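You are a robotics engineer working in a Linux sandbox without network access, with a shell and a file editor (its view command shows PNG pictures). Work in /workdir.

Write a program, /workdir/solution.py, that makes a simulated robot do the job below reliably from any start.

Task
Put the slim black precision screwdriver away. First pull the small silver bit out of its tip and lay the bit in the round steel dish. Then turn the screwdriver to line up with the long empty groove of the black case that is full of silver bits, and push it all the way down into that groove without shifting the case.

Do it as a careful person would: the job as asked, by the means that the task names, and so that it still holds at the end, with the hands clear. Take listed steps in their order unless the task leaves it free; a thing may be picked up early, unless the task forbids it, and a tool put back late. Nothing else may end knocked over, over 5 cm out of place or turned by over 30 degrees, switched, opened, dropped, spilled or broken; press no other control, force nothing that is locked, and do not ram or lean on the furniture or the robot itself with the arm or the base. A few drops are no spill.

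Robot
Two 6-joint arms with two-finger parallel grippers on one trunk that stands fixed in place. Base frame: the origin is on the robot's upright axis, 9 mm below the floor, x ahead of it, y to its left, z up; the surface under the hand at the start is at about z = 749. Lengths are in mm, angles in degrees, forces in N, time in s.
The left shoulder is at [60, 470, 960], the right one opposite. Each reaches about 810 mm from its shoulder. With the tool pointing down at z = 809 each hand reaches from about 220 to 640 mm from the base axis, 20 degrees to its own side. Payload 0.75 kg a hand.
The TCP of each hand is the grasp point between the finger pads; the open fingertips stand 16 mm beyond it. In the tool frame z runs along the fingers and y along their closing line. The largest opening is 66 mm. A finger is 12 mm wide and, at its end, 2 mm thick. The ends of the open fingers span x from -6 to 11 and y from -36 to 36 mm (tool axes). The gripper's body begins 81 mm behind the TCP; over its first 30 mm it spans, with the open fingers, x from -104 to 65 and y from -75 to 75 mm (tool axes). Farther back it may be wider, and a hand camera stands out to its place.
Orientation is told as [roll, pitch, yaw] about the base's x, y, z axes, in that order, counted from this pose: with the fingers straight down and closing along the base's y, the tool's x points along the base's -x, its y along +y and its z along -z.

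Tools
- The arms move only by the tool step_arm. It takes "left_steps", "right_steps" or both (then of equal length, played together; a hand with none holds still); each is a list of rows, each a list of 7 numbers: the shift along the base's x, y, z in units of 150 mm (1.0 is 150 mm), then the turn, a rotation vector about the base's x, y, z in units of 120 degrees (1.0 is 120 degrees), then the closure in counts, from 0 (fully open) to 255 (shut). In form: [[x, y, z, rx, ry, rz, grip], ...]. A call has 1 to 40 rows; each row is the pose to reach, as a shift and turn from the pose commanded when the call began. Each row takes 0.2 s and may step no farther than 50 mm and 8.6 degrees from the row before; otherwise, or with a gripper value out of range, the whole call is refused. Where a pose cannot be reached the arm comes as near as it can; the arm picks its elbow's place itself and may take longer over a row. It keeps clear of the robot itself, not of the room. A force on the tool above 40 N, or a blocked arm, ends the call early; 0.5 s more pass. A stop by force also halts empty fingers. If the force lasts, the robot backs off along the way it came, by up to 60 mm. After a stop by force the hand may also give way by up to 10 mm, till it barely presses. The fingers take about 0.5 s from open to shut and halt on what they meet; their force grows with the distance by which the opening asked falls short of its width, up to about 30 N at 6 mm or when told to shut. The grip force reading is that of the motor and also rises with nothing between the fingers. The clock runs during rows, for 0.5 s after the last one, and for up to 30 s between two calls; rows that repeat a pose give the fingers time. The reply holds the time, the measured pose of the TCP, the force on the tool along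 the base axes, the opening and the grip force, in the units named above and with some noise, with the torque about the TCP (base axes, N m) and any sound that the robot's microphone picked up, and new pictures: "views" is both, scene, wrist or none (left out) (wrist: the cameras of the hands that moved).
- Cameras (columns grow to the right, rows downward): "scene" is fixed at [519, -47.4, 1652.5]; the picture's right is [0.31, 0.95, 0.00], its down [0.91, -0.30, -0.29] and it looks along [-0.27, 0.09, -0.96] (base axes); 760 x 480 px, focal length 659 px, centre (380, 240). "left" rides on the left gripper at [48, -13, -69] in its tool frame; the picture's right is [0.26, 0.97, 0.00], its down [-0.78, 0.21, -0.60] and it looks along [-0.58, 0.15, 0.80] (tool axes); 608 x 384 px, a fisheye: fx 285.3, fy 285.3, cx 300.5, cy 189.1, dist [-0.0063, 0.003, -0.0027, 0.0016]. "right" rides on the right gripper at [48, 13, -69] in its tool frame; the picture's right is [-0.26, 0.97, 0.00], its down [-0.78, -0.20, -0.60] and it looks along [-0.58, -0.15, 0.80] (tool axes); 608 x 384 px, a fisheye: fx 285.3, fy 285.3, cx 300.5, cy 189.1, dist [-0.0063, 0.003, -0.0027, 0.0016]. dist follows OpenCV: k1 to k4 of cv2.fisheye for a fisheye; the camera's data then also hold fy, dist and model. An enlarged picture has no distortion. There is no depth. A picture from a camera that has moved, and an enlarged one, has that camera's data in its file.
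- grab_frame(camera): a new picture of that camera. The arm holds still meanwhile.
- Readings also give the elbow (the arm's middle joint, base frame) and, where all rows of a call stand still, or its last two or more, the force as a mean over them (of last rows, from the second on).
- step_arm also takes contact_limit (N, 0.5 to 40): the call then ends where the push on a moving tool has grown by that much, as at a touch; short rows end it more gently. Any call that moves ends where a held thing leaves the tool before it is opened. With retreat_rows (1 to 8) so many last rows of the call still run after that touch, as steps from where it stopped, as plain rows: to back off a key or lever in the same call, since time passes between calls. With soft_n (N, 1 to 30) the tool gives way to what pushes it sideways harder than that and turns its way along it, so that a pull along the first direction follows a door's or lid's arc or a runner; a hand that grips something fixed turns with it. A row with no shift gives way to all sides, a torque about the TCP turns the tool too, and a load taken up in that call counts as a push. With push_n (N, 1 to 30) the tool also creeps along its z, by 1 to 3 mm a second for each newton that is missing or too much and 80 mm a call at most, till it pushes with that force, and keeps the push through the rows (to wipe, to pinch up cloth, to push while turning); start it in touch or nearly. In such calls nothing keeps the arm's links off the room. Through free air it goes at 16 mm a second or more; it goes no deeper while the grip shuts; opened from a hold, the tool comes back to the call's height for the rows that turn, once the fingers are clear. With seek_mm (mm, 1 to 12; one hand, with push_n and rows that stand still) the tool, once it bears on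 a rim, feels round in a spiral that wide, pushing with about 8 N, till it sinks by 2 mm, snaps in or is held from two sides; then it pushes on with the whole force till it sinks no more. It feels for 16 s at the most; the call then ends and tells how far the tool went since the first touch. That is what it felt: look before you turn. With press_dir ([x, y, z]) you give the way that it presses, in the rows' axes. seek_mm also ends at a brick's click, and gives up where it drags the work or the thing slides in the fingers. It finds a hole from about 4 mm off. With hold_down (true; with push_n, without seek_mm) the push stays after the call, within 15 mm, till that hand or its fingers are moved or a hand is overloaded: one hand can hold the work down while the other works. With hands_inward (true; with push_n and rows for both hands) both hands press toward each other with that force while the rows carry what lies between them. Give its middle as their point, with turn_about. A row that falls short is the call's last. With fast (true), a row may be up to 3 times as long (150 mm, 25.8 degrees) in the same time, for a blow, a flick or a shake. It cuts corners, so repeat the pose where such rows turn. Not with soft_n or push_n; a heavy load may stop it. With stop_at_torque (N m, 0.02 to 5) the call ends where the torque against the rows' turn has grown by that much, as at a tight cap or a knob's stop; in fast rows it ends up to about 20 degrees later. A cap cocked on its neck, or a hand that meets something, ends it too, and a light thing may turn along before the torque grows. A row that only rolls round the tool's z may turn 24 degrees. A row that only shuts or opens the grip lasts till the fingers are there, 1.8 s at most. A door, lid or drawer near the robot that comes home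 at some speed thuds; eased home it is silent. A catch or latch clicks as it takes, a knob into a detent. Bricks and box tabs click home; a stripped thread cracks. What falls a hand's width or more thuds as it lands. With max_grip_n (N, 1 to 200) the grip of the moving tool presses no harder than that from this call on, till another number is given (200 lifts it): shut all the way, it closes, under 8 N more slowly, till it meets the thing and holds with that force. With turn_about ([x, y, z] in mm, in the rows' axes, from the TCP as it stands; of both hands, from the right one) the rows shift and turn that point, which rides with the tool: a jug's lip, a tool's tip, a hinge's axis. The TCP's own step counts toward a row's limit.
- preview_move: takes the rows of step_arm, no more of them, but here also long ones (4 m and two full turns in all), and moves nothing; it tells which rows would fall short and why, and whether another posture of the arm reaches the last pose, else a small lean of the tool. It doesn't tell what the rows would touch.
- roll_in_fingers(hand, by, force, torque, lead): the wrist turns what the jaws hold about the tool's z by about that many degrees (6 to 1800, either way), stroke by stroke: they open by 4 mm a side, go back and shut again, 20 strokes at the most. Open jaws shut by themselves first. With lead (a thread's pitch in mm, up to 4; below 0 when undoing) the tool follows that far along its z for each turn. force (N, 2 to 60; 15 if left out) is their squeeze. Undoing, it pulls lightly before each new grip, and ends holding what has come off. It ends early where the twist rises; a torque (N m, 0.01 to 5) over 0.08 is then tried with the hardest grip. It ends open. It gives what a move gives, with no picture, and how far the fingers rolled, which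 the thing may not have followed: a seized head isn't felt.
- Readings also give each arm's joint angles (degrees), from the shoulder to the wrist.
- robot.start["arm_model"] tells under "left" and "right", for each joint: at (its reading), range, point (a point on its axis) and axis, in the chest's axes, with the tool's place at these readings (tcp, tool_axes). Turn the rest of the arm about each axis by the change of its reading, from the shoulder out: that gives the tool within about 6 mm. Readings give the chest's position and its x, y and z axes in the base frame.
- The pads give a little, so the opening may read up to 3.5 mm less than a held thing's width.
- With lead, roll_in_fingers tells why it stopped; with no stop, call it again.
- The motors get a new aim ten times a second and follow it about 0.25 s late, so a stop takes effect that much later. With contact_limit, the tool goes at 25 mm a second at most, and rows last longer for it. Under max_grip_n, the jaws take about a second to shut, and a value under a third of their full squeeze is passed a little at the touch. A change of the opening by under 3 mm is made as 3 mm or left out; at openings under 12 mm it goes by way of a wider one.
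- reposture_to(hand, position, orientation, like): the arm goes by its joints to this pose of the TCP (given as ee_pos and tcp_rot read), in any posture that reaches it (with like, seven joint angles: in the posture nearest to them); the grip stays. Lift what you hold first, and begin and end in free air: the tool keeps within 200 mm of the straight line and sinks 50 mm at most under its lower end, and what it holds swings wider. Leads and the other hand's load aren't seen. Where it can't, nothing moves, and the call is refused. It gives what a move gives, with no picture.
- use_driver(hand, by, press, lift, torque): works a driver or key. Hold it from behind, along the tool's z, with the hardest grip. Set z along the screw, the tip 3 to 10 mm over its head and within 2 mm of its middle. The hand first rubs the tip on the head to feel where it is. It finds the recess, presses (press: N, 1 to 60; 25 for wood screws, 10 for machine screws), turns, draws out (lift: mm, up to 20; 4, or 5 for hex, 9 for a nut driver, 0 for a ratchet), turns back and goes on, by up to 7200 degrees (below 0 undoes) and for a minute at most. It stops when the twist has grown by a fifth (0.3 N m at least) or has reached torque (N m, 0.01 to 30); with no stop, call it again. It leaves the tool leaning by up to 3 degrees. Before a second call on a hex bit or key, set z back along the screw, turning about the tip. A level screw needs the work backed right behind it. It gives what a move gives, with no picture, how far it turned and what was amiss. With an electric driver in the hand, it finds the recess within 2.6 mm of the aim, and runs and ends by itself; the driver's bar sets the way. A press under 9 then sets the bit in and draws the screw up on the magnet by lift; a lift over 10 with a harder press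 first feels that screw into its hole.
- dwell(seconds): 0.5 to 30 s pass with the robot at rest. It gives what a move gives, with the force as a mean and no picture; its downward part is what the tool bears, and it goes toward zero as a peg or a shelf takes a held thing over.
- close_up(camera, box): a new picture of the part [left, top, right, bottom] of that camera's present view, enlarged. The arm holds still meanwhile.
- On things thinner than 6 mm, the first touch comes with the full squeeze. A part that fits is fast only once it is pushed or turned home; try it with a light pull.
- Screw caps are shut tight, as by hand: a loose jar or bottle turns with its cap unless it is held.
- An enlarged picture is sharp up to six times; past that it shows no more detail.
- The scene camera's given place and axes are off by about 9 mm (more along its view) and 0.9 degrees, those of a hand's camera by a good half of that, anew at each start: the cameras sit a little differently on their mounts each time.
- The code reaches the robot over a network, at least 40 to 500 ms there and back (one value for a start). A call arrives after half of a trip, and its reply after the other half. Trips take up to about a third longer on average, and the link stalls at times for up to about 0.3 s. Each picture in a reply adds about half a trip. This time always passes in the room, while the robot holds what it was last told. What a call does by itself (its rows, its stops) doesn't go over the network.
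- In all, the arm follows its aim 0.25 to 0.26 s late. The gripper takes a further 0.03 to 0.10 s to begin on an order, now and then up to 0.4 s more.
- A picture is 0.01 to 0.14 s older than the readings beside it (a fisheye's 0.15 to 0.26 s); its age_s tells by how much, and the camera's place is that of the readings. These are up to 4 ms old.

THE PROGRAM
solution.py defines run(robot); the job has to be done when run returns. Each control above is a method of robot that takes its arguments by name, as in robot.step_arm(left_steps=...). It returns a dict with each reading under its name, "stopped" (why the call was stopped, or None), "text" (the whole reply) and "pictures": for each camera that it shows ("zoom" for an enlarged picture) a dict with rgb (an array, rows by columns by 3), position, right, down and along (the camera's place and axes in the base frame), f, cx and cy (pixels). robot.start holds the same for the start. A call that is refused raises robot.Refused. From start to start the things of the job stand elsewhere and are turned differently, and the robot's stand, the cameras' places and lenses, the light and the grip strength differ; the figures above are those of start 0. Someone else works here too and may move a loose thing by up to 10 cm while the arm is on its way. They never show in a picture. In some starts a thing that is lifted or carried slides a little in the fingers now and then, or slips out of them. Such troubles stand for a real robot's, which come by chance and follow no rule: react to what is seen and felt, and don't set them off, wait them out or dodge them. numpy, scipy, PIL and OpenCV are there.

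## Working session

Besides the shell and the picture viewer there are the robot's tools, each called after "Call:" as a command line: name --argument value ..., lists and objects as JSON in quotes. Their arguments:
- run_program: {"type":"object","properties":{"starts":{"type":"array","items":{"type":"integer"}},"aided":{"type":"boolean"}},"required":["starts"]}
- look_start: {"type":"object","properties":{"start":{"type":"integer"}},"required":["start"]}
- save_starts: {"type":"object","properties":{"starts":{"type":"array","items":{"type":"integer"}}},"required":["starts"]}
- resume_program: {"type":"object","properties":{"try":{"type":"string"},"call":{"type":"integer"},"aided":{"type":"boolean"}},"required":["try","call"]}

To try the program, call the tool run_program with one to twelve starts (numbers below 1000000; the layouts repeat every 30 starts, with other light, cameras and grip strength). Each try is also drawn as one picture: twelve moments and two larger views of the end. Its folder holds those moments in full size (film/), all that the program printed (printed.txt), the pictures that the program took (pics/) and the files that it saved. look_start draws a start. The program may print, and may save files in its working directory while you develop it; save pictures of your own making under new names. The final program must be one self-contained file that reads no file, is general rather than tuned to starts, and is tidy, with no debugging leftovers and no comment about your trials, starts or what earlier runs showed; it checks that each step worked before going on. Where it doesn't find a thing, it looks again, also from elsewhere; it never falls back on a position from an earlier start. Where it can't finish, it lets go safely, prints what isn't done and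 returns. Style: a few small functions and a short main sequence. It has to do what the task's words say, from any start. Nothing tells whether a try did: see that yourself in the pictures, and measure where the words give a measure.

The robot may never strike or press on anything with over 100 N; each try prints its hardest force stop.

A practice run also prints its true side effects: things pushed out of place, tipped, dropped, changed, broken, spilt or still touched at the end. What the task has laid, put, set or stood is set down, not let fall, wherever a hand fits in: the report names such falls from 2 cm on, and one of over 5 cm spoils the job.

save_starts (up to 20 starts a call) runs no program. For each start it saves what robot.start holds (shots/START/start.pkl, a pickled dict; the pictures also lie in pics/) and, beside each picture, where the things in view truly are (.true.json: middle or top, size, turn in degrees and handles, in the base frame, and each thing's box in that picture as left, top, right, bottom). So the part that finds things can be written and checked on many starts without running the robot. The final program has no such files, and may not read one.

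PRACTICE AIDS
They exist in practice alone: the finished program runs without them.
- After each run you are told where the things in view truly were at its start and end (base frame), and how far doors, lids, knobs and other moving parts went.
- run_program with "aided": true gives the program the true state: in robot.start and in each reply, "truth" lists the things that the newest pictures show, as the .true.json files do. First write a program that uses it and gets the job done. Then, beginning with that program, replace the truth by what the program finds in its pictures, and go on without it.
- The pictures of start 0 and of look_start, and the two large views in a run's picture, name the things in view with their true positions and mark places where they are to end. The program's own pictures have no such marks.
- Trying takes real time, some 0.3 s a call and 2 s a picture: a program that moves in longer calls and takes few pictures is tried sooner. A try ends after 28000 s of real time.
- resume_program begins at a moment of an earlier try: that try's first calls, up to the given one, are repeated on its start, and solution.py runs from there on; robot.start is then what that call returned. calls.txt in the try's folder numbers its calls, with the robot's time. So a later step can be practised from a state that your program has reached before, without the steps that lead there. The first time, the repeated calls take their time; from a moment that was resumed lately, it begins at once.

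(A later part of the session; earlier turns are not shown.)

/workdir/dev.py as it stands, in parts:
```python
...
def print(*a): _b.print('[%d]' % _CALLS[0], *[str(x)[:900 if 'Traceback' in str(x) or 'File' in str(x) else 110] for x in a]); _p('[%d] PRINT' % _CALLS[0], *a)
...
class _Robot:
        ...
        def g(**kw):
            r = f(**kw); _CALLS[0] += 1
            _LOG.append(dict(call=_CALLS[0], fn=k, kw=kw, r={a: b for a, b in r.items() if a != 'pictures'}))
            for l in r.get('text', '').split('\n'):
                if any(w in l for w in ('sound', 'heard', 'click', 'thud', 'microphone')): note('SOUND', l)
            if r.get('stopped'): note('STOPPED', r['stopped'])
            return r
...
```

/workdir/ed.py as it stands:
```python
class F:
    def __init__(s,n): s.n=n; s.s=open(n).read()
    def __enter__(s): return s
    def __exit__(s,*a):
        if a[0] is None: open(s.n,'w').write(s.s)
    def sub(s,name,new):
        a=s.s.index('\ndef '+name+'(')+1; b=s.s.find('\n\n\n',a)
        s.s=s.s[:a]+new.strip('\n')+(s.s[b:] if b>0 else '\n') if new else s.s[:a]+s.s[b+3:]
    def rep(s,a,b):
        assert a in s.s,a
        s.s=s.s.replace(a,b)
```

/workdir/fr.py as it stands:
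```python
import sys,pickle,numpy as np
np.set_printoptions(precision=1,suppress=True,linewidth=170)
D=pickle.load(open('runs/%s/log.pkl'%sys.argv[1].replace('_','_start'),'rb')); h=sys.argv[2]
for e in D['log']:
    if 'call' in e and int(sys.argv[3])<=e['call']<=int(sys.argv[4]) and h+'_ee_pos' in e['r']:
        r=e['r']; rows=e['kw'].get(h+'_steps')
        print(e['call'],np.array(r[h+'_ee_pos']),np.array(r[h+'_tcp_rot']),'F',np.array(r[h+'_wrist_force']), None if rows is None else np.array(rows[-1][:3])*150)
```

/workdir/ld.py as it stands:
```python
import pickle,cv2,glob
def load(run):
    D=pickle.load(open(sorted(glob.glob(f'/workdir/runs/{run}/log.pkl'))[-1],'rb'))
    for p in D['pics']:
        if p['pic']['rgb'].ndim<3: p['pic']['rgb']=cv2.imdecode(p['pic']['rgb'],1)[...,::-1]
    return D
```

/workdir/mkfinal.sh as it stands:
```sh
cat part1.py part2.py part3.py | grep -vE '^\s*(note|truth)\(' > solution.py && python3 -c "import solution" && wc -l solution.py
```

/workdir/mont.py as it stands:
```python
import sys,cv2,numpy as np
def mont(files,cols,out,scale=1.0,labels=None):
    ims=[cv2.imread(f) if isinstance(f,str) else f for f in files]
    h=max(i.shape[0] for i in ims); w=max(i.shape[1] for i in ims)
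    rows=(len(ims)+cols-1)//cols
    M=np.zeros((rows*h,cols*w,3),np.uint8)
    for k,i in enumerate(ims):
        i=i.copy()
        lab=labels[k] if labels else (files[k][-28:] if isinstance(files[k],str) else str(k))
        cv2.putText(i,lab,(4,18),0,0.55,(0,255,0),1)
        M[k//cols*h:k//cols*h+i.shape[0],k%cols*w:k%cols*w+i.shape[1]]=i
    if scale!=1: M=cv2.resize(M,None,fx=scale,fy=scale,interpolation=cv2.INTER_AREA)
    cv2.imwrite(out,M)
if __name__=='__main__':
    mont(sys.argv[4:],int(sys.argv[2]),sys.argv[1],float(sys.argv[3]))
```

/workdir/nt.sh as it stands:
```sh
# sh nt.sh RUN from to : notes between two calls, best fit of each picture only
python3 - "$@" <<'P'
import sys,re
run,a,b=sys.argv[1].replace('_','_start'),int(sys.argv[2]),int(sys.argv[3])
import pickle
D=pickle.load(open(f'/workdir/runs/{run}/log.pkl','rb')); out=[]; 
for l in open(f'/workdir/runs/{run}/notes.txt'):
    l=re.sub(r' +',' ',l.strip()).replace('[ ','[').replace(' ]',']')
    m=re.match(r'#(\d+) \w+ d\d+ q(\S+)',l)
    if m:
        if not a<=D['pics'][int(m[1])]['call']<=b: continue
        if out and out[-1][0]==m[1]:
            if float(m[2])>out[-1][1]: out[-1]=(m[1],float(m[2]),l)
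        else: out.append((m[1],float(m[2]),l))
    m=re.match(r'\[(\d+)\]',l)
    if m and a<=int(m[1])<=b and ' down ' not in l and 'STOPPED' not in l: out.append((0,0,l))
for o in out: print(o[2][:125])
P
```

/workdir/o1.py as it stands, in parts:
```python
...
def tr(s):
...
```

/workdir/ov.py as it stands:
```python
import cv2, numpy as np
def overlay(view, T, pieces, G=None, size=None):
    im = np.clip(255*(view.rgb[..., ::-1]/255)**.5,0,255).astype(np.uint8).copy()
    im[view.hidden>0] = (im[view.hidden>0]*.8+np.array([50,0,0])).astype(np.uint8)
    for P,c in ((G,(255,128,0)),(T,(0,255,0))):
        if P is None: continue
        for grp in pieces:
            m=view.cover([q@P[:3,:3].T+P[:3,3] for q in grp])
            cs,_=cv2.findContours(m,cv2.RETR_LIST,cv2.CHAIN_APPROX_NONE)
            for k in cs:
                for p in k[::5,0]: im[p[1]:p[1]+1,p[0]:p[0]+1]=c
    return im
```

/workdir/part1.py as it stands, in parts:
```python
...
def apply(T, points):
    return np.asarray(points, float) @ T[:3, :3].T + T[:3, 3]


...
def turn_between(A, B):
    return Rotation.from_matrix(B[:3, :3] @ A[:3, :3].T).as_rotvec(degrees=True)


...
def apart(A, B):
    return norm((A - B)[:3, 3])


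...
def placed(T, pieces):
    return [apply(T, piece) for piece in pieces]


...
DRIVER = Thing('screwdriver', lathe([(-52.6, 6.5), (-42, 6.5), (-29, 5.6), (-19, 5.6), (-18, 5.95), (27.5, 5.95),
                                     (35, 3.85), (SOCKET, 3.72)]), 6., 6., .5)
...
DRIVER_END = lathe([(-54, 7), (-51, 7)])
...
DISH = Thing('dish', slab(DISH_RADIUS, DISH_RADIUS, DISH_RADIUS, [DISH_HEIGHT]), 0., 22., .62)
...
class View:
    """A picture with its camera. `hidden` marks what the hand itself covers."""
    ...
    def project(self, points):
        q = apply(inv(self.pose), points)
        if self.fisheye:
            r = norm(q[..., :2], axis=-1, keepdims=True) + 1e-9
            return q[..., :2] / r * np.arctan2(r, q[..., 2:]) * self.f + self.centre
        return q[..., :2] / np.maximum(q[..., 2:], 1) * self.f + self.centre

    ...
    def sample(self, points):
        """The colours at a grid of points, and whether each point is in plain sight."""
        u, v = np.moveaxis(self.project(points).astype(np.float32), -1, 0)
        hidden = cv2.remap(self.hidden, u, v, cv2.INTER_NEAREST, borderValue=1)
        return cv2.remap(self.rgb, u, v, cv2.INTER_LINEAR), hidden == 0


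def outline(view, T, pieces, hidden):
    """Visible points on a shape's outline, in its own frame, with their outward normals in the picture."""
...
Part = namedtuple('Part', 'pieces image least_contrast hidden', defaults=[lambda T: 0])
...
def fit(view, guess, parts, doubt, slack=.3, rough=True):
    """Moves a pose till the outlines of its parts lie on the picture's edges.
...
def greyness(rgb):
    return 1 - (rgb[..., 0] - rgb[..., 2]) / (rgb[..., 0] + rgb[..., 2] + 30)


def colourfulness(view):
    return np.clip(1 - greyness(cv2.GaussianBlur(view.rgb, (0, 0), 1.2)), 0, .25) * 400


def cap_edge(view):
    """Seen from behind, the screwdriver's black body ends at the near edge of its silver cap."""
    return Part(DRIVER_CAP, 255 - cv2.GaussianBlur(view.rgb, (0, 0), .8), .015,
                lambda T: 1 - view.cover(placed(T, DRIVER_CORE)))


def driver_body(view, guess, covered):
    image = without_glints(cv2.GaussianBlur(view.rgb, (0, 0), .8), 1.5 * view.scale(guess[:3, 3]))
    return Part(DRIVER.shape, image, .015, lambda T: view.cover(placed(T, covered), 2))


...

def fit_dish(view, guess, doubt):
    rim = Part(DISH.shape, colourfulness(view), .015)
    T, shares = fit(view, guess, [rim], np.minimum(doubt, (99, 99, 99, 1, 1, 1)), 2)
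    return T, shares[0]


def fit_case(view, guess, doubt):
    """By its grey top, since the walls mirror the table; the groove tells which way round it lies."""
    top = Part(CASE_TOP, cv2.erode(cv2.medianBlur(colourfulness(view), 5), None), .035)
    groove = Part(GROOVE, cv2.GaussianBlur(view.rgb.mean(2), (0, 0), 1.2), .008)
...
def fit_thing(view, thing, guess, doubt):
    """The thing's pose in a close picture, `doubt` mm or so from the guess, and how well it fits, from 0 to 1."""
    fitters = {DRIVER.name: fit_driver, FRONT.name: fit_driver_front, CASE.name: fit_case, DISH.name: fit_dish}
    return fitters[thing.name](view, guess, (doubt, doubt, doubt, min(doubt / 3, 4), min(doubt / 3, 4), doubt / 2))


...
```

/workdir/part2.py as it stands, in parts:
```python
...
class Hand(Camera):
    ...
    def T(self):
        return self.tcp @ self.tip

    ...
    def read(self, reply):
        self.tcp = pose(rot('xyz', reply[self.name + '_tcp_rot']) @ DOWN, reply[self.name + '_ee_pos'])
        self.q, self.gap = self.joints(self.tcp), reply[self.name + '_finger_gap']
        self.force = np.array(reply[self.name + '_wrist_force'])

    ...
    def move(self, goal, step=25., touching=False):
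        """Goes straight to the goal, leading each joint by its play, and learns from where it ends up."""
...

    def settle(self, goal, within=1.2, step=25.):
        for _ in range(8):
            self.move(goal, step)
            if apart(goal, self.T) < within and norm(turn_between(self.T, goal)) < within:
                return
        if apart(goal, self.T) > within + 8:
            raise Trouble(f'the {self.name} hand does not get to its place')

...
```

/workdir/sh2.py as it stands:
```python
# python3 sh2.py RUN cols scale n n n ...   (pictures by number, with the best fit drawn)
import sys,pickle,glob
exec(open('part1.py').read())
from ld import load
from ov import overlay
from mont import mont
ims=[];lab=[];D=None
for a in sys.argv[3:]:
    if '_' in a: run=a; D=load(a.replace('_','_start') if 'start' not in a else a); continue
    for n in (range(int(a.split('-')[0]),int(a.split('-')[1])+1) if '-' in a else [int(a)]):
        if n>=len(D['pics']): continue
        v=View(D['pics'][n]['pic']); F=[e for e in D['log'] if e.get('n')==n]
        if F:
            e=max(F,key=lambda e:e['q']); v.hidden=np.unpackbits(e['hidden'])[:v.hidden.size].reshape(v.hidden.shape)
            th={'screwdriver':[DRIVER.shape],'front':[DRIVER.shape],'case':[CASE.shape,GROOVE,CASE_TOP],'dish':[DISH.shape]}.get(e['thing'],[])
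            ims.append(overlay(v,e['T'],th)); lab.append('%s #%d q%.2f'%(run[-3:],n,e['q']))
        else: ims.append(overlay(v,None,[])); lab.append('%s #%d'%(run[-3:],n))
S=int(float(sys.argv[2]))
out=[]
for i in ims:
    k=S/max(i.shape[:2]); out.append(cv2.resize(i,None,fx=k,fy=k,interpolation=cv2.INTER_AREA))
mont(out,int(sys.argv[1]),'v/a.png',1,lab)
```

```bash
cd /workdir && python3 sh2.py 4 300 042_127 33 34 37 38; grep -E "#(33|34|37) " runs/042_start127/notes.txt; grep -E "dish|scene error|at grasp" runs/042_start127/notes.txt | head -8
```

```text
   #33 dish d12 q0.97 [462.4 296.7 755.4] [-0.6 14.7  3.5] [-0.4 -0.6 -0. ]
   #33 dish d12 q1.00 [465.  293.7 713.5] [ -0.2  16.1 -16.5] [ 0.2 -0.1 -0. ]
   #33 dish d12 q0.97 [462.4 296.7 755.4] [  1.7  10.3 -18.5] [-0.4 -0.6  0. ]
   #34 dish d9 q0.83 [459.3 291.3 715.8] [-5.7 -2.3  2.3] [ 0.5 -1.1  0. ]
   #34 dish d9 q0.84 [459.3 291.3 715.8] [-5.7 -2.3 -3.2] [ 0.4 -1.1  0. ]
   #34 dish d9 q0.82 [459.3 291.3 715.8] [-5.7 -2.3  7.9] [ 0.4 -1.1  0. ]
   #37 dish d12 q1.00 [464.5 298.3 754.3] [-26.2  -6.7  16.4] [-0.6 -0.  -0.1]
   #14 dish d12 q1.00 [439.1 274.5 759.1] [-11.9  -9.   19.1] [-0.2 -0.7 -0.1]
   #14 dish d12 q1.00 [439.6 274.8 758.3] [-22.1 -16.3  40.3] [-0.1 -0.8 -0.1]
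   #14 dish d12 q1.00 [438.7 274.1 759.9] [-1.6 -1.7 -2.1] [-0.3 -0.7 -0.1]
[22] scene error [-32.5  -2.1   0. ] spot [335.5  33.  740. ]
[48] at grasp [ -9.    2.7 -10.3] want [-8.   0.  -3.9] [  8.7 -14.4  12.6]
[86] at grasp [-8.8 -2.1 -5.2] want [-8.   0.  -3.9] [ 3.4  9.5 10. ]
   #33 dish d12 q0.97 [462.4 296.7 755.4] [-0.6 14.7  3.5] [-0.4 -0.6 -0. ]
   #33 dish d12 q1.00 [465.  293.7 713.5] [ -0.2  16.1 -16.5] [ 0.2 -0.1 -0. ]
```

View /workdir/v/a.png

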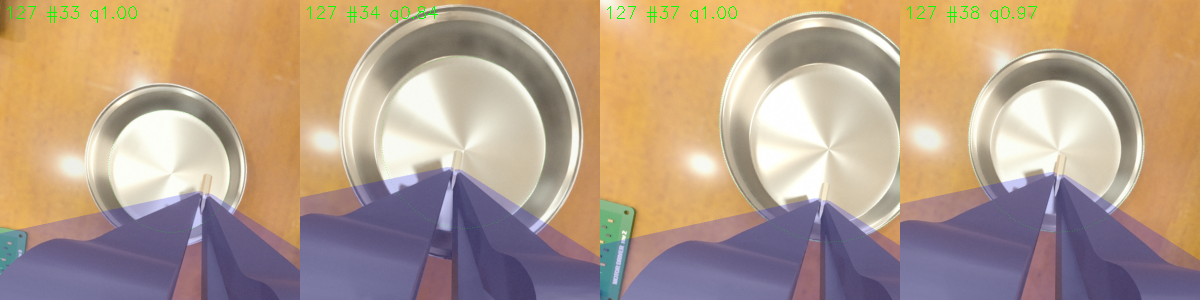

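```bash
cd /workdir && cat > o3.py <<'P'
import pickle,glob,re,json
exec(open('part1.py').read())
exec(open('o1.py').read().split('for s in (0,30')[0])
np.set_printoptions(precision=2)
from ld import load
rows=[]
for f in sorted(glob.glob('runs/*_start*/log.pkl')):
    s=int(re.search(r'start(\d+)',f)[1])
    if f<'runs/020': continue
    D=pickle.load(open(f,'rb')); T=tr(s%30); table=T['g'][2]-7
    calls={x['call']:x for x in D['log'] if 'call' in x}; cache={}
    for e in D['log']:
        if e.get('thing')=='dish' and e['q']>.6:
            p=D['pics'][e['n']]
            if p['call'] not in calls: continue
            if e['n'] not in cache:
                p['pic']['rgb']=cv2.imdecode(p['pic']['rgb'],1)[...,::-1]; cache[e['n']]=View(p['pic'])
            v=cache[e['n']]; v.hidden=np.unpackbits(e['hidden'])[:v.hidden.size].reshape(v.hidden.shape)
            a=np.linspace(0,6.28,90); out=[]
            for r in (45,58,62):
                rgb,seen=v.sample(apply(e['T'],np.dstack([r*np.cos(a),r*np.sin(a),0*a+29])))
                w=(1-greyness(rgb))[seen]; out.append(np.median(w) if len(w) else np.nan)
            rows.append((f.split('/')[1],e['n'],calls[p['call']]['kw']['camera'],e['q'],e['T'][2,3]-table,*out,seen.mean()))
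pickle.dump(rows,open('dishrows.pkl','wb'))
for cam in ('scene','left'):
    R=[r for r in rows if r[2]==cam]; A=np.array([r[3:] for r in R]); bad=abs(A[:,1])>(22 if cam=='left' else 80)
    print(cam,len(A),'bad',bad.sum())
    print(' good pct',np.nanpercentile(A[~bad],[0,1,5,50,95,100],axis=0))
    seen=set()
    for r,b in zip(R,bad):
        if b and r[:2] not in seen: seen.add(r[:2]); print('  ',r[0],r[1],np.array(r[3:]))
P
python3 o3.py
```

```text
scene 240 bad 0
 good pct [[  0.74 -51.54   0.02   0.15   0.28   0.71]
 [  0.78 -38.93   0.02   0.2    0.3    0.72]
 [  0.85 -22.24   0.04   0.38   0.4    1.  ]
 [  1.    10.69   0.08   0.56   0.57   1.  ]
 [  1.    53.23   0.12   0.72   0.74   1.  ]
 [  1.    57.55   0.17   0.76   0.78   1.  ]]
left 690 bad 6
 good pct [[  0.61 -20.95   0.02   0.15   0.15   0.32]
 [  0.74 -10.63   0.02   0.36   0.37   0.59]
 [  0.98  -7.91   0.04   0.39   0.39   0.63]
 [  1.     3.75   0.09   0.55   0.55   0.71]
 [  1.    13.1    0.13   0.75   0.75   0.89]
 [  1.    20.14   0.16   0.84   0.85   0.93]]
   032_start64 24 [  0.64 -23.75   0.08   0.63   0.68   0.78]
   035_start67 42 [  0.7  -41.75   0.07   0.09   0.09   0.79]
   042_start127 33 [  1.   -33.54   0.1    0.16   0.15   0.67]
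   042_start127 34 [  0.83 -31.19   0.12   0.16   0.16   0.69]
```

```bash
cd /workdir && sed -e 's/for r in (45,58,62):/for r,t in ((57,.2),(57,.25),(57,.3)):/' -e 's/np.median(w) if/np.mean(w>t) if/' o3.py > o4.py && cat >> o4.py <<'P'
seen=set()
for r in rows:
    if r[6]<r[3]-.12 and r[:2] not in seen: seen.add(r[:2]); print('low',r[0],r[1],r[2],np.array(r[3:]))
P
python3 o4.py
```

```text
scene 240 bad 0
 good pct [[  0.74 -51.54   0.45   0.45   0.42   0.73]
 [  0.78 -38.93   0.48   0.48   0.44   0.74]
 [  0.85 -22.24   0.62   0.62   0.62   1.  ]
 [  1.    10.69   1.     1.     1.     1.  ]
 [  1.    53.23   1.     1.     1.     1.  ]
 [  1.    57.55   1.     1.     1.     1.  ]]
left 690 bad 6
 good pct [[  0.61 -20.95   0.29   0.29   0.29   0.44]
 [  0.74 -10.63   0.7    0.67   0.66   0.61]
 [  0.98  -7.91   0.93   0.91   0.88   0.64]
 [  1.     3.75   0.98   0.97   0.95   0.73]
 [  1.    13.1    1.     1.     1.     0.93]
 [  1.    20.14   1.     1.     1.     1.  ]]
   032_start64 24 [  0.64 -23.75   0.67   0.65   0.65   0.8 ]
   035_start67 42 [  0.7  -41.75   0.     0.     0.     0.81]
   042_start127 33 [  1.   -33.54   0.     0.     0.     0.67]
   042_start127 34 [  0.83 -31.19   0.03   0.     0.     0.69]
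low 024_start4 10 scene [ 1.   15.17  0.89  0.83  0.8   1.  ]
low 024_start4 34 left [  0.79 -10.25   0.7    0.67   0.67   0.7 ]
low 024_start8 25 left [ 0.71 -4.88  0.55  0.54  0.54  0.82]
low 026_start11 38 left [  0.62 -20.57   0.29   0.29   0.29   0.94]
low 026_start11 43 left [  0.63 -20.95   0.33   0.33   0.33   0.98]
low 027_start37 8 scene [ 1.   19.75  1.    0.87  0.77  1.  ]
low 027_start44 8 scene [ 1.   25.38  0.89  0.87  0.8   1.  ]
low 028_start0 8 scene [  0.8  -41.65   0.66   0.66   0.64   1.  ]
low 028_start51 26 left [  0.66 -10.36   0.43   0.43   0.42   0.96]
low 028_start52 30 left [ 1.   12.14  0.89  0.87  0.87  0.7 ]
low 032_start56 32 left [ 0.61 18.5   0.38  0.35  0.33  0.44]
low 032_start57 8 scene [  0.79 -40.18   0.51   0.51   0.51   1.  ]
low 032_start59 8 scene [  0.84 -31.84   0.53   0.53   0.44   1.  ]
low 033_start59 8 scene [  0.84 -31.76   0.53   0.53   0.44   1.  ]
low 035_start60 8 scene [  0.77 -51.54   0.6    0.6    0.6    1.  ]
low 035_start67 8 scene [  0.85 -13.09   0.71   0.7    0.7    1.  ]
low 035_start67 42 left [  0.7  -41.75   0.     0.     0.     0.81]
low 039_start108 17 scene [ 1.   52.5   0.64  0.64  0.64  1.  ]
low 039_start109 14 scene [ 1.   15.71  0.45  0.45  0.45  0.73]
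low 042_start123 20 scene [ 1.   11.15  0.7   0.7   0.69  1.  ]
low 042_start127 14 scene [ 1.   12.13  0.52  0.51  0.51  0.74]
low 042_start127 33 left [  1.   -33.54   0.     0.     0.     0.67]
low 042_start127 34 left [  0.83 -31.19   0.03   0.     0.     0.69]
```

```bash
cd /workdir && python3 - <<'P'
from ed import F
with F('part1.py') as f:
    f.sub('fit_dish','''
def fit_dish(view, guess, doubt):
    """By its rim, which unlike the edge of its floor has wood around it."""
    rim = Part(DISH.shape, colourfulness(view), .015)
    T, shares = fit(view, guess, [rim], np.minimum(doubt, (99, 99, 99, 1, 1, 1)), 2)
    around, seen = view.sample(apply(T, np.multiply(DISH.shape, (1.1, 1.1, 1))))
    wood = np.sum(seen & (greyness(around) < .78)) / max(seen.sum(), 1)
    return T, shares[0] * min(2 * wood, 1)
''')
P
ls runs/041_start123/pics | grep png | tr '\n' ' '; sh nt.sh 042_123 60 112;  python3 fr.py 042_123 right 92 112
```

```text
000_left.png 000_right.png 000_scene.png 005_zoom.png 009_zoom.png 011_zoom.png 014_zoom.png 016_zoom.png 019_scene.png 020_zoom.png 024_right.png 025_zoom.png 026_zoom.png 027_zoom.png 028_zoom.png 031_scene.png 032_zoom.png 033_scene.png 034_zoom.png 035_scene.png 036_zoom.png 037_zoom.png 038_scene.png 043_left.png 044_zoom.png 048_zoom.png 058_zoom.png 093_right.png 094_zoom.png 098_zoom.png 102_zoom.png 112_zoom.png 113_scene.png 114_zoom.png 119_right.png 120_zoom.png 125_zoom.png 131_zoom.png 149_zoom.png 156_zoom.png 159_zoom.png 161_zoom.png 166_zoom.png 169_zoom.png 173_left.png 174_zoom.png 176_zoom.png 189_zoom.png 190_zoom.png 195_zoom.png 197_right.png 198_zoom.png 199_zoom.png 200_zoom.png 201_zoom.png 207_zoom.png 214_zoom.png 217_zoom.png 218_zoom.png 224_zoom.png 226_right.png 227_zoom.png 228_zoom.png 229_zoom.png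 230_zoom.png 238_zoom.png 241_zoom.png 245_zoom.png 246_zoom.png 258_right.png 259_zoom.png 261_zoom.png 264_zoom.png #28 screw d12 q0.90 [338.3 -4.6 726.7] [26. 2.4 -41.3] [-0.8 4.3 2.]
#29 screw d13 q0.83 [345.1 -10. 725.2] [6.8 -5.4 -1.5] [0.2 -0.7 -0.5]
#30 screw d8 q0.46 [353.8 -9.8 715.2] [8.8 0.2 -5.4] [-0. 0.2 1.1]
[79] PRINT pull_bit: the screwdriver is no longer where the right hand saw it
[83] by case (array([-125.5, 101.8, 6.]), 28, np.float64(0.0))
#33 screw d12 q1.00 [336.5 -3.1 745.] [-3.5 -1.6 -1.] [-0.8 2.9 1.1]
#35 screw d12 q0.91 [338. -5.9 726.8] [27.9 3.1 -41.2] [-0.8 4.3 1.9]
#36 screw d14 q0.82 [345.4 -10.4 725.2] [7.4 -4.5 -1.6] [0.2 -0.9 -0.4]
#37 screw d7 q0.65 [342.2 -10.4 732.4] [-3.2 0. 7.2] [-0.4 2.1 -0.6]
[108] at grasp [-9.6 -1.6 -10.3] want [-8. 0. -3.9] [2.9 9. 14.]
[112] held q 0.47 0.96 11.5 [-16.4 0.1 -3.9] [-15. 0.3 -5.5] [2.1 0.1 -0.2]
92 [289.8  -8.2 808. ] [  0.2 -20.6  12.4] F [1.1 3.  6.5] [ 36.4   6.4 -94.1]
93 [295.4  -8.6 808.9] [ -0.1 -20.6  11.7] F [ -6.9 -17.6   2.5] [8.3 1.6 4.5]
95 [316.7  -9.3 766.5] [  0.4 -21.6  11.1] F [ -4.8 -10.3   4.7] [ 20.1  -0.7 -39. ]
96 [314.6  -7.3 771.5] [  0.3 -21.7  11.3] F [ 5.   9.2 -9.1] [-0.7  6.2 25.2]
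97 [314.5  -7.6 772.3] [  0.5 -21.8  11.3] F [ 7.5 19.2 -8.6] [ 1.9 -1.8 -1.2]
98 [314.7  -8.3 771.3] [  0.5 -21.5  11.5] F [0.  0.6 3.3] [ -1.8  -6.8 -22.9]
99 [315.2  -8.5 771.4] [  0.4 -21.6  11.5] F [1.1 3.3 4. ] [ 1.  -0.5 -0.7]
100 [315.8  -9.  771. ] [  0.5 -21.7  11.1] F [2.  4.2 3.3] [-0.2 -0.4 -0.7]
102 [323.2  -6.3 761.1] [  0.1 -19.7  11.2] F [ -7.2 -16.8   4.8] [ 8.6  6.  -8.4]
103 [323.2  -4.4 759.4] [  0.8 -19.5  10.7] F [-3.5 -6.7  6. ] [-0.3  2.1 -3. ]
104 [320.9 -10.  754.2] [  0.1 -19.1  10.8] F [1.6 1.9 4.1] [-5.4 -8.1 -8.2]
105 [321.4  -8.4 752.9] [  0.5 -19.2  10.8] F [ -6.1 -13.4   5.7] [2.4 6.9 2.4]
106 [319.9 -11.3 749. ] [  0.3 -19.1  10.8] F [1.6 6.3 6.7] [-3.8 -8.2 -8.2]
107 [320.3  -9.4 748.9] [  0.4 -19.3  10.9] F [ -9.1 -20.   11.5] [2.3 5.8 2.2]
108 [320.3  -9.3 748.7] [  0.7 -19.7  10.9] F [ 2.9  9.  14. ] [-3.8 -8.3 -8.1]
109 [319.1  -8.3 748.7] [  1.  -19.6  11.1] F [-1.3  1.6 -0.7] [ 5.1  9.3 20.3]
110 [318.9  -6.7 795.7] [  1.  -19.2  11. ] F [-1.2 -0.7 -9.2] [ 1.2  6.9 60.1]
111 [326.9  -4.4 818.6] [  2.6 -25.1  73.8] F [-2.8 -2.4 -7.4] [ 9.1 -1.1 21.4]
```

```bash
cd /workdir && python3 sh2.py 3 420 042_123 28 29 30; python3 fr.py 042_123 right 60 79; sh nt.sh 042_123 0 60
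```

```text
60 [ 250.1 -500.   986. ] [ 1.6 -0.7 -0.4] F [12.4 -0.3  1.7] None
61 [ 250.1 -500.   986. ] [ 1.6 -0.7 -0.4] F [11.7 -0.2  1.4] None
62 [ 250.1 -500.   986. ] [ 1.6 -0.7 -0.4] F [11.9 -0.5  0.7] None
63 [ 250.1 -500.   986. ] [ 1.6 -0.7 -0.4] F [11.8 -1.1  2.3] None
64 [ 250.1 -500.   986. ] [ 1.6 -0.7 -0.4] F [12.6 -0.6  2.4] None
65 [ 250.1 -500.   986. ] [ 1.6 -0.7 -0.4] F [12.5 -0.4  1.2] None
66 [ 250.1 -500.   986. ] [ 1.6 -0.7 -0.4] F [12.5 -0.6  1.7] None
67 [ 250.1 -500.   986. ] [ 1.6 -0.7 -0.4] F [12.6 -1.8  1.2] None
68 [ 250.2 -500.7  986.1] [ 1.6 -0.8 -0.4] F [2.6 1.5 4.9] [ 2.9 -0.7 -2.2]
69 [261.1 -15.1 870.1] [-1.1 -7.1 19.8] F [ -6.6 -17.6   0.1] [  12.   491.7 -107.1]
70 [264.3  -7.7 890.6] [ 0.1 -8.2 20. ] F [ 0.   0.9 -9.5] [ 2.4  9.9 41.2]
73 [264.2  -6.6 890.5] [ 0.3 -8.3 20.3] F [-0.1  0.3 -1.4] [  0.4  -3.6 -14.4]
74 [294.7  -9.5 807. ] [  0.1 -20.7  12.5] F [2.2 3.2 6.1] [ 28.7  -4.  -94.9]
75 [296.4  -5.9 811.4] [  0.  -20.8  12.1] F [ -4.1 -16.2   3. ] [2.4 7.2 7.3]
77 [314.8 -11.1 771.6] [  0.  -21.3  11.4] F [ -6.5 -15.1   5.8] [ 20.5  -3.9 -41.1]
78 [315.5  -8.5 770.4] [  0.6 -21.5  11.3] F [-4.4 -9.2  5.9] [-0.4  2.  -1.6]
[4] tips left [5.1 1.4 14.7] 0.85
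[7] tips right [-1.5 -7.2 27.7] 0.84
[9] tips right [-1.4 -7.2 27.6] 0.74
[11] tips right [-1.6 -7.4 27.8] 0.83
[13] tips right [-1.8 -7.3 27.9] 0.83
[14] == done measure_fingers
#9 case d12 q0.95 [443.2 -117.4 731.4] [5.7 -4.9 -8.6] [-0.4 0.4 -1.6]
#11 case d12 q0.76 [448.1 -125.9 716.7] [6.1 -4.4 -23.3] [2.9 1.4 -0.6]
#14 case d12 q0.75 [448. -125.9 716.6] [4.7 -8.5 -23.4] [3. 1.5 -4.]
#16 case d12 q0.97 [443.3 -117.4 731.3] [5.8 -4.9 -8.7] [-0.4 0.4 -1.6]
#18 screw d12 q1.00 [490.9 31.5 755.1] [3.4 1.4 -12.9] [-0.6 3.8 -1.7]
#20 dish d12 q1.00 [347.2 231.8 741.2] [-1.8 -2.2 1.2] [-0.1 0.7 0.2]
[32] scene error [4.8 -8.6 -0.] spot [338.5 12. 740.]
[32] == done look_around
[32] handover left [0. -35. 0.] 0.0
#24 screw d12 q0.98 [487.1 39.8 738.7] [0.1 0.8 -7.3] [-1.2 6.5 0.5]
#25 screw d11 q0.81 [495.1 46.3 732.8] [7.6 6.4 -5.2] [0.3 -1.8 1.3]
#26 screw d8 q0.79 [499.2 45.8 732.8] [4.1 -0.6 0.1] [0.1 -0.6 0.2]
[52] at grasp [-7.4 -0.4 -3.3] want [-8. 0. -3.1] [5.7 -8.4 7.3]
```

View /workdir/v/a.png

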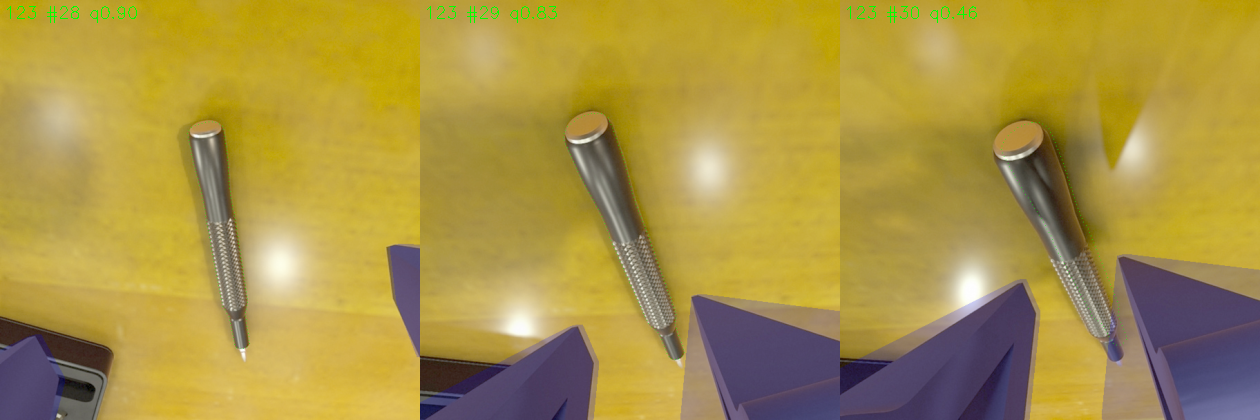

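```bash
cd /workdir && grep -E "#(29|30|36|37) " runs/042_start123/notes.txt; cat > o5.py <<'P'
import pickle,sys
exec(open('part1.py').read())
np.set_printoptions(precision=1,suppress=True)
from ld import load
from mont import mont
D=load('042_start123'); ims=[]
for n in (30,37):
    v=View(D['pics'][n]['pic']); F=[e for e in D['log'] if e.get('n')==n]; e=max(F,key=lambda e:e['q'])
    v.hidden=np.unpackbits(e['hidden'])[:v.hidden.size].reshape(v.hidden.shape)
    im=v.rgb[...,::-1].astype(np.uint8).copy()
    for T,c in ((F[0]['guess'],(255,0,0)),(e['T'],(0,0,255))):
        for part in (driver_body(v,T,DRIVER_END),cap_edge(v)):
            p,_=outline(v,T,part.pieces,v.hidden|part.hidden(T))
            for u in v.project(apply(T,p)): cv2.circle(im,tuple(u.round().astype(int)),1,c,-1)
    uv=v.project(np.vstack(placed(e['T'],DRIVER.shape))); a,b=(uv.min(0)-50).astype(int).clip(0),(uv.max(0)+50).astype(int)
    ims.append(cv2.resize(im[a[1]:b[1],a[0]:b[0]],None,fx=1.4,fy=1.4))
mont(ims,2,'v/a.png',1,['30','37'])
P
python3 o5.py
```

```text
   #29 screw d13 q0.83 [345.1 -10.  725.2] [ 6.8 -5.4 -1.5] [ 0.2 -0.7 -0.5]
   #29 screw d13 q0.83 [345.  -10.  725.3] [ 6.7 -5.4 -9.1] [ 0.2 -0.7 -0.5]
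   #29 screw d13 q0.83 [345.1 -10.  725.2] [ 6.7 -5.4  6.2] [ 0.2 -0.8 -0.5]
   #30 screw d8 q0.26 [344.2  -5.2 727.4] [-0.9  4.8  2.1] [ 0.  -0.   0.3]
   #30 screw d8 q0.27 [343.5  -5.2 727.8] [-1.6  4.8 -2. ] [-0.1  0.4  0.2]
   #30 screw d8 q0.46 [353.8  -9.8 715.2] [ 8.8  0.2 -5.4] [-0.   0.2  1.1]
   #36 screw d14 q0.82 [345.4 -10.4 725.2] [ 7.4 -4.5 -1.6] [ 0.2 -0.9 -0.4]
   #36 screw d14 q0.82 [345.3 -10.4 725.3] [ 7.3 -4.5 -9.8] [ 0.2 -0.8 -0.4]
   #36 screw d14 q0.43 [360.8 -11.  692.6] [ 22.8  -5.1 -25.9] [-0.5  2.4  0.3]
   #37 screw d7 q0.65 [342.2 -10.4 732.4] [-3.2  0.   7.2] [-0.4  2.1 -0.6]
   #37 screw d7 q0.52 [353.3  -7.2 717.8] [  7.9   3.3 -11.8] [ 0.6 -2.3  4.4]
   #37 screw d7 q0.52 [353.8  -7.7 716.2] [ 8.4  2.7 -4.6] [ 0.4 -1.6  3.9]
```

View /workdir/v/a.png

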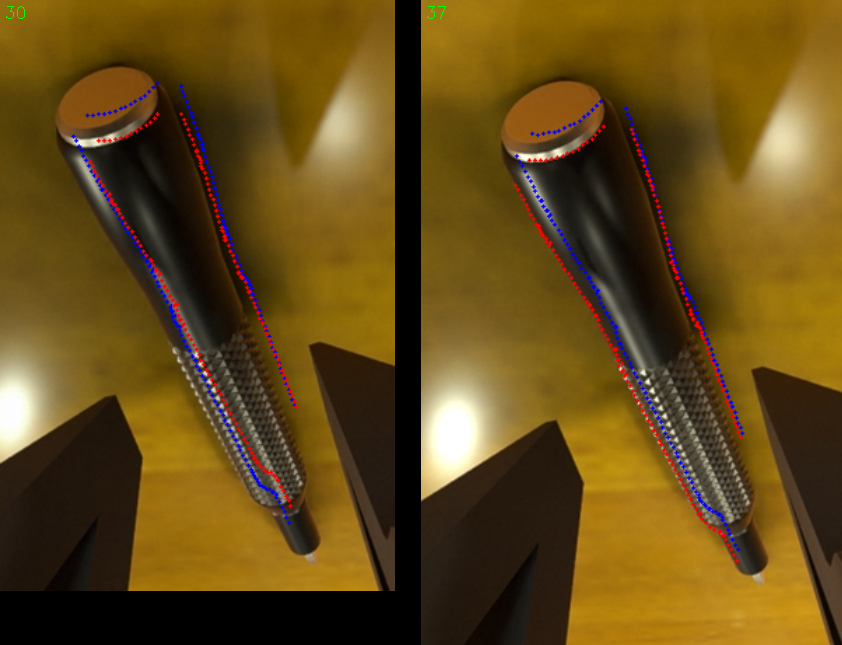

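```bash
cd /workdir && cat > o6.py <<'P'
import pickle,glob,re,json,numpy as np
exec(open('o1.py').read().split('for s in (0,30')[0])
np.set_printoptions(precision=2)
F=[];J=[]
for f in sorted(glob.glob('runs/*_start*/log.pkl')):
    s=int(re.search(r'start(\d+)',f)[1])
    if f<'runs/024': continue
    D=pickle.load(open(f,'rb')); table=tr(s%30)['g'][2]-7; fits={}
    for e in D['log']:
        for h in ('left','right'):
            if e.get('fn')=='step_arm' and h+'_steps' in e['kw'] and e['r'][h+'_ee_pos'][2]>table+62: F.append((e['r'][h+'_wrist_force'][2],f[5:-8],e['call'],h,e['r'][h+'_ee_pos']))
        if e.get('thing')=='screwdriver' and np.isscalar(e['doubt']) and e['doubt']<9: fits.setdefault(e['n'],[]).append(e)
    for n,es in fits.items():
        b=max(es,key=lambda e:e['q']); J.append((b['q'],np.linalg.norm((b['T']-es[0]['guess'])[:3,3]),(b['T']-es[0]['guess'])[2,3],f[5:-8],n))
print(len(F),np.percentile([x[0] for x in F],[0,1,50,99,99.9,100]))
for x in sorted(F)[-8:]: print(x)
A=np.array([j[:3] for j in J]); g=A[:,0]>.7; print(len(A),g.sum(),np.percentile(A[g],[0,5,50,95,100],axis=0))
for j in sorted(J):
    if .3<j[0]<=.7 or j[1]>9 and j[0]>.3: print(np.array(j[:3]),*j[3:])
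P
python3 o6.py
```

```text
6767 [-16.7 -11.5  -1.6   6.5   8.1  12.5]
(8.1, '032_start70', 1, 'left', [246.3, 508.5, 964.7])
(8.1, '034_start70', 1, 'left', [246.3, 508.5, 964.7])
(8.2, '029_start46', 147, 'right', [153.9, -89.8, 1126.0])
(8.2, '032_start54', 80, 'left', [292.8, 368.0, 945.2])
(8.6, '029_start46', 152, 'right', [165.2, -97.2, 1124.0])
(9.4, '029_start46', 148, 'right', [165.2, -97.2, 1124.1])
(9.6, '029_start46', 153, 'right', [165.7, -96.8, 1123.6])
(12.5, '029_start46', 122, 'right', [-192.1, -154.4, 868.7])
209 189 [[  0.7    0.53 -10.6 ]
 [  0.75   1.02  -2.38]
 [  0.84   2.14  -0.69]
 [  0.95   4.43   0.46]
 [  1.    11.68   3.84]]
[ 0.45  7.3  -6.42] 024_start4 18
[  0.46  13.33 -10.04] 042_start123 30
[ 0.65  3.38 -0.03] 024_start4 17
[0.65 7.86 7.19] 042_start123 37
[0.65 3.5  0.36] 024_start4 24
[0.65 4.45 3.58] 035_start63 20
[ 0.66  5.26 -2.21] 027_start48 24
[0.67 8.79 6.34] 027_start37 15
[0.67 4.58 4.29] 028_start53 15
[0.67 5.05 2.51] 032_start64 16
[0.67 3.56 1.41] 042_start123 68
[ 0.68  2.05 -0.65] 027_start44 20
[ 0.69  8.95 -5.15] 035_start73 19
[ 0.69  4.01 -1.  ] 038_start109 26
[  0.8   11.68 -10.6 ] 032_start56 19
[ 0.94  9.08 -1.93] 028_start2 14
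```

```bash
cd /workdir && python3 - <<'P'
from ed import F
with F('part2.py') as f:
    f.rep('''step=25.):
        for _ in range(8):
            self.move(goal, step)
            if apart(goal, self.T) < within and norm(turn_between(self.T, goal)) < within:
                return
''','''step=25.):
        """Repeats a move till the hand is there or rests on something."""
        for _ in range(8):
            self.move(goal, step)
            if max(apart(goal, self.T), norm(turn_between(self.T, goal))) < within or self.force[2] > 13:
                break
''')
P
cat > o7.py <<'P'
exec(open('part1.py').read())
from ld import load
np.set_printoptions(precision=1,suppress=True)
for run,ns in (('042_start127',(33,34,37,38)),('038_start109',(8,))):
    D=load(run)
    for e in D['log']:
        if e.get('n') in ns:
            v=View(D['pics'][e['n']]['pic']); v.hidden=np.unpackbits(e['hidden'])[:v.hidden.size].reshape(v.hidden.shape)
            T,q=fit_thing(v,DISH,e['guess'],e['doubt']); print(e['n'],T[:3,3],'%.2f -> %.2f'%(e['q'],q),end=' | ')
P
python3 o7.py; sh mkfinal.sh && cp solution.py final_v3.py && awk 'length>120' solution.py
```

```text
33 [462.4 296.7 755.4] 0.97 -> 0.97 | 33 [465.  293.7 713.5] 1.00 -> 0.00 | 33 [462.4 296.7 755.4] 0.97 -> 0.97 | 34 [459.4 291.3 715.9] 0.83 -> 0.00 | 34 [459.4 291.4 715.9] 0.84 -> 0.00 | 34 [459.4 291.3 715.8] 0.82 -> 0.00 | 37 [510.8 311.1 690.1] 0.30 -> 0.27 | 37 [511.1 310.6 689.9] 0.30 -> 0.26 | 37 [464.5 298.3 754.3] 1.00 -> 1.00 | 38 [464.1 296.7 755.2] 0.97 -> 0.97 | 38 [464.1 296.7 755.2] 0.97 -> 0.97 | 38 [464.1 296.7 755.2] 0.97 -> 0.97 | 8 [300.  203.1 750.1] 1.00 -> 1.00 | 8 [300.4 203.4 749.1] 1.00 -> 1.00 | 8 [299.6 202.9 751.1] 1.00 -> 1.00 | 1191 solution.py
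```

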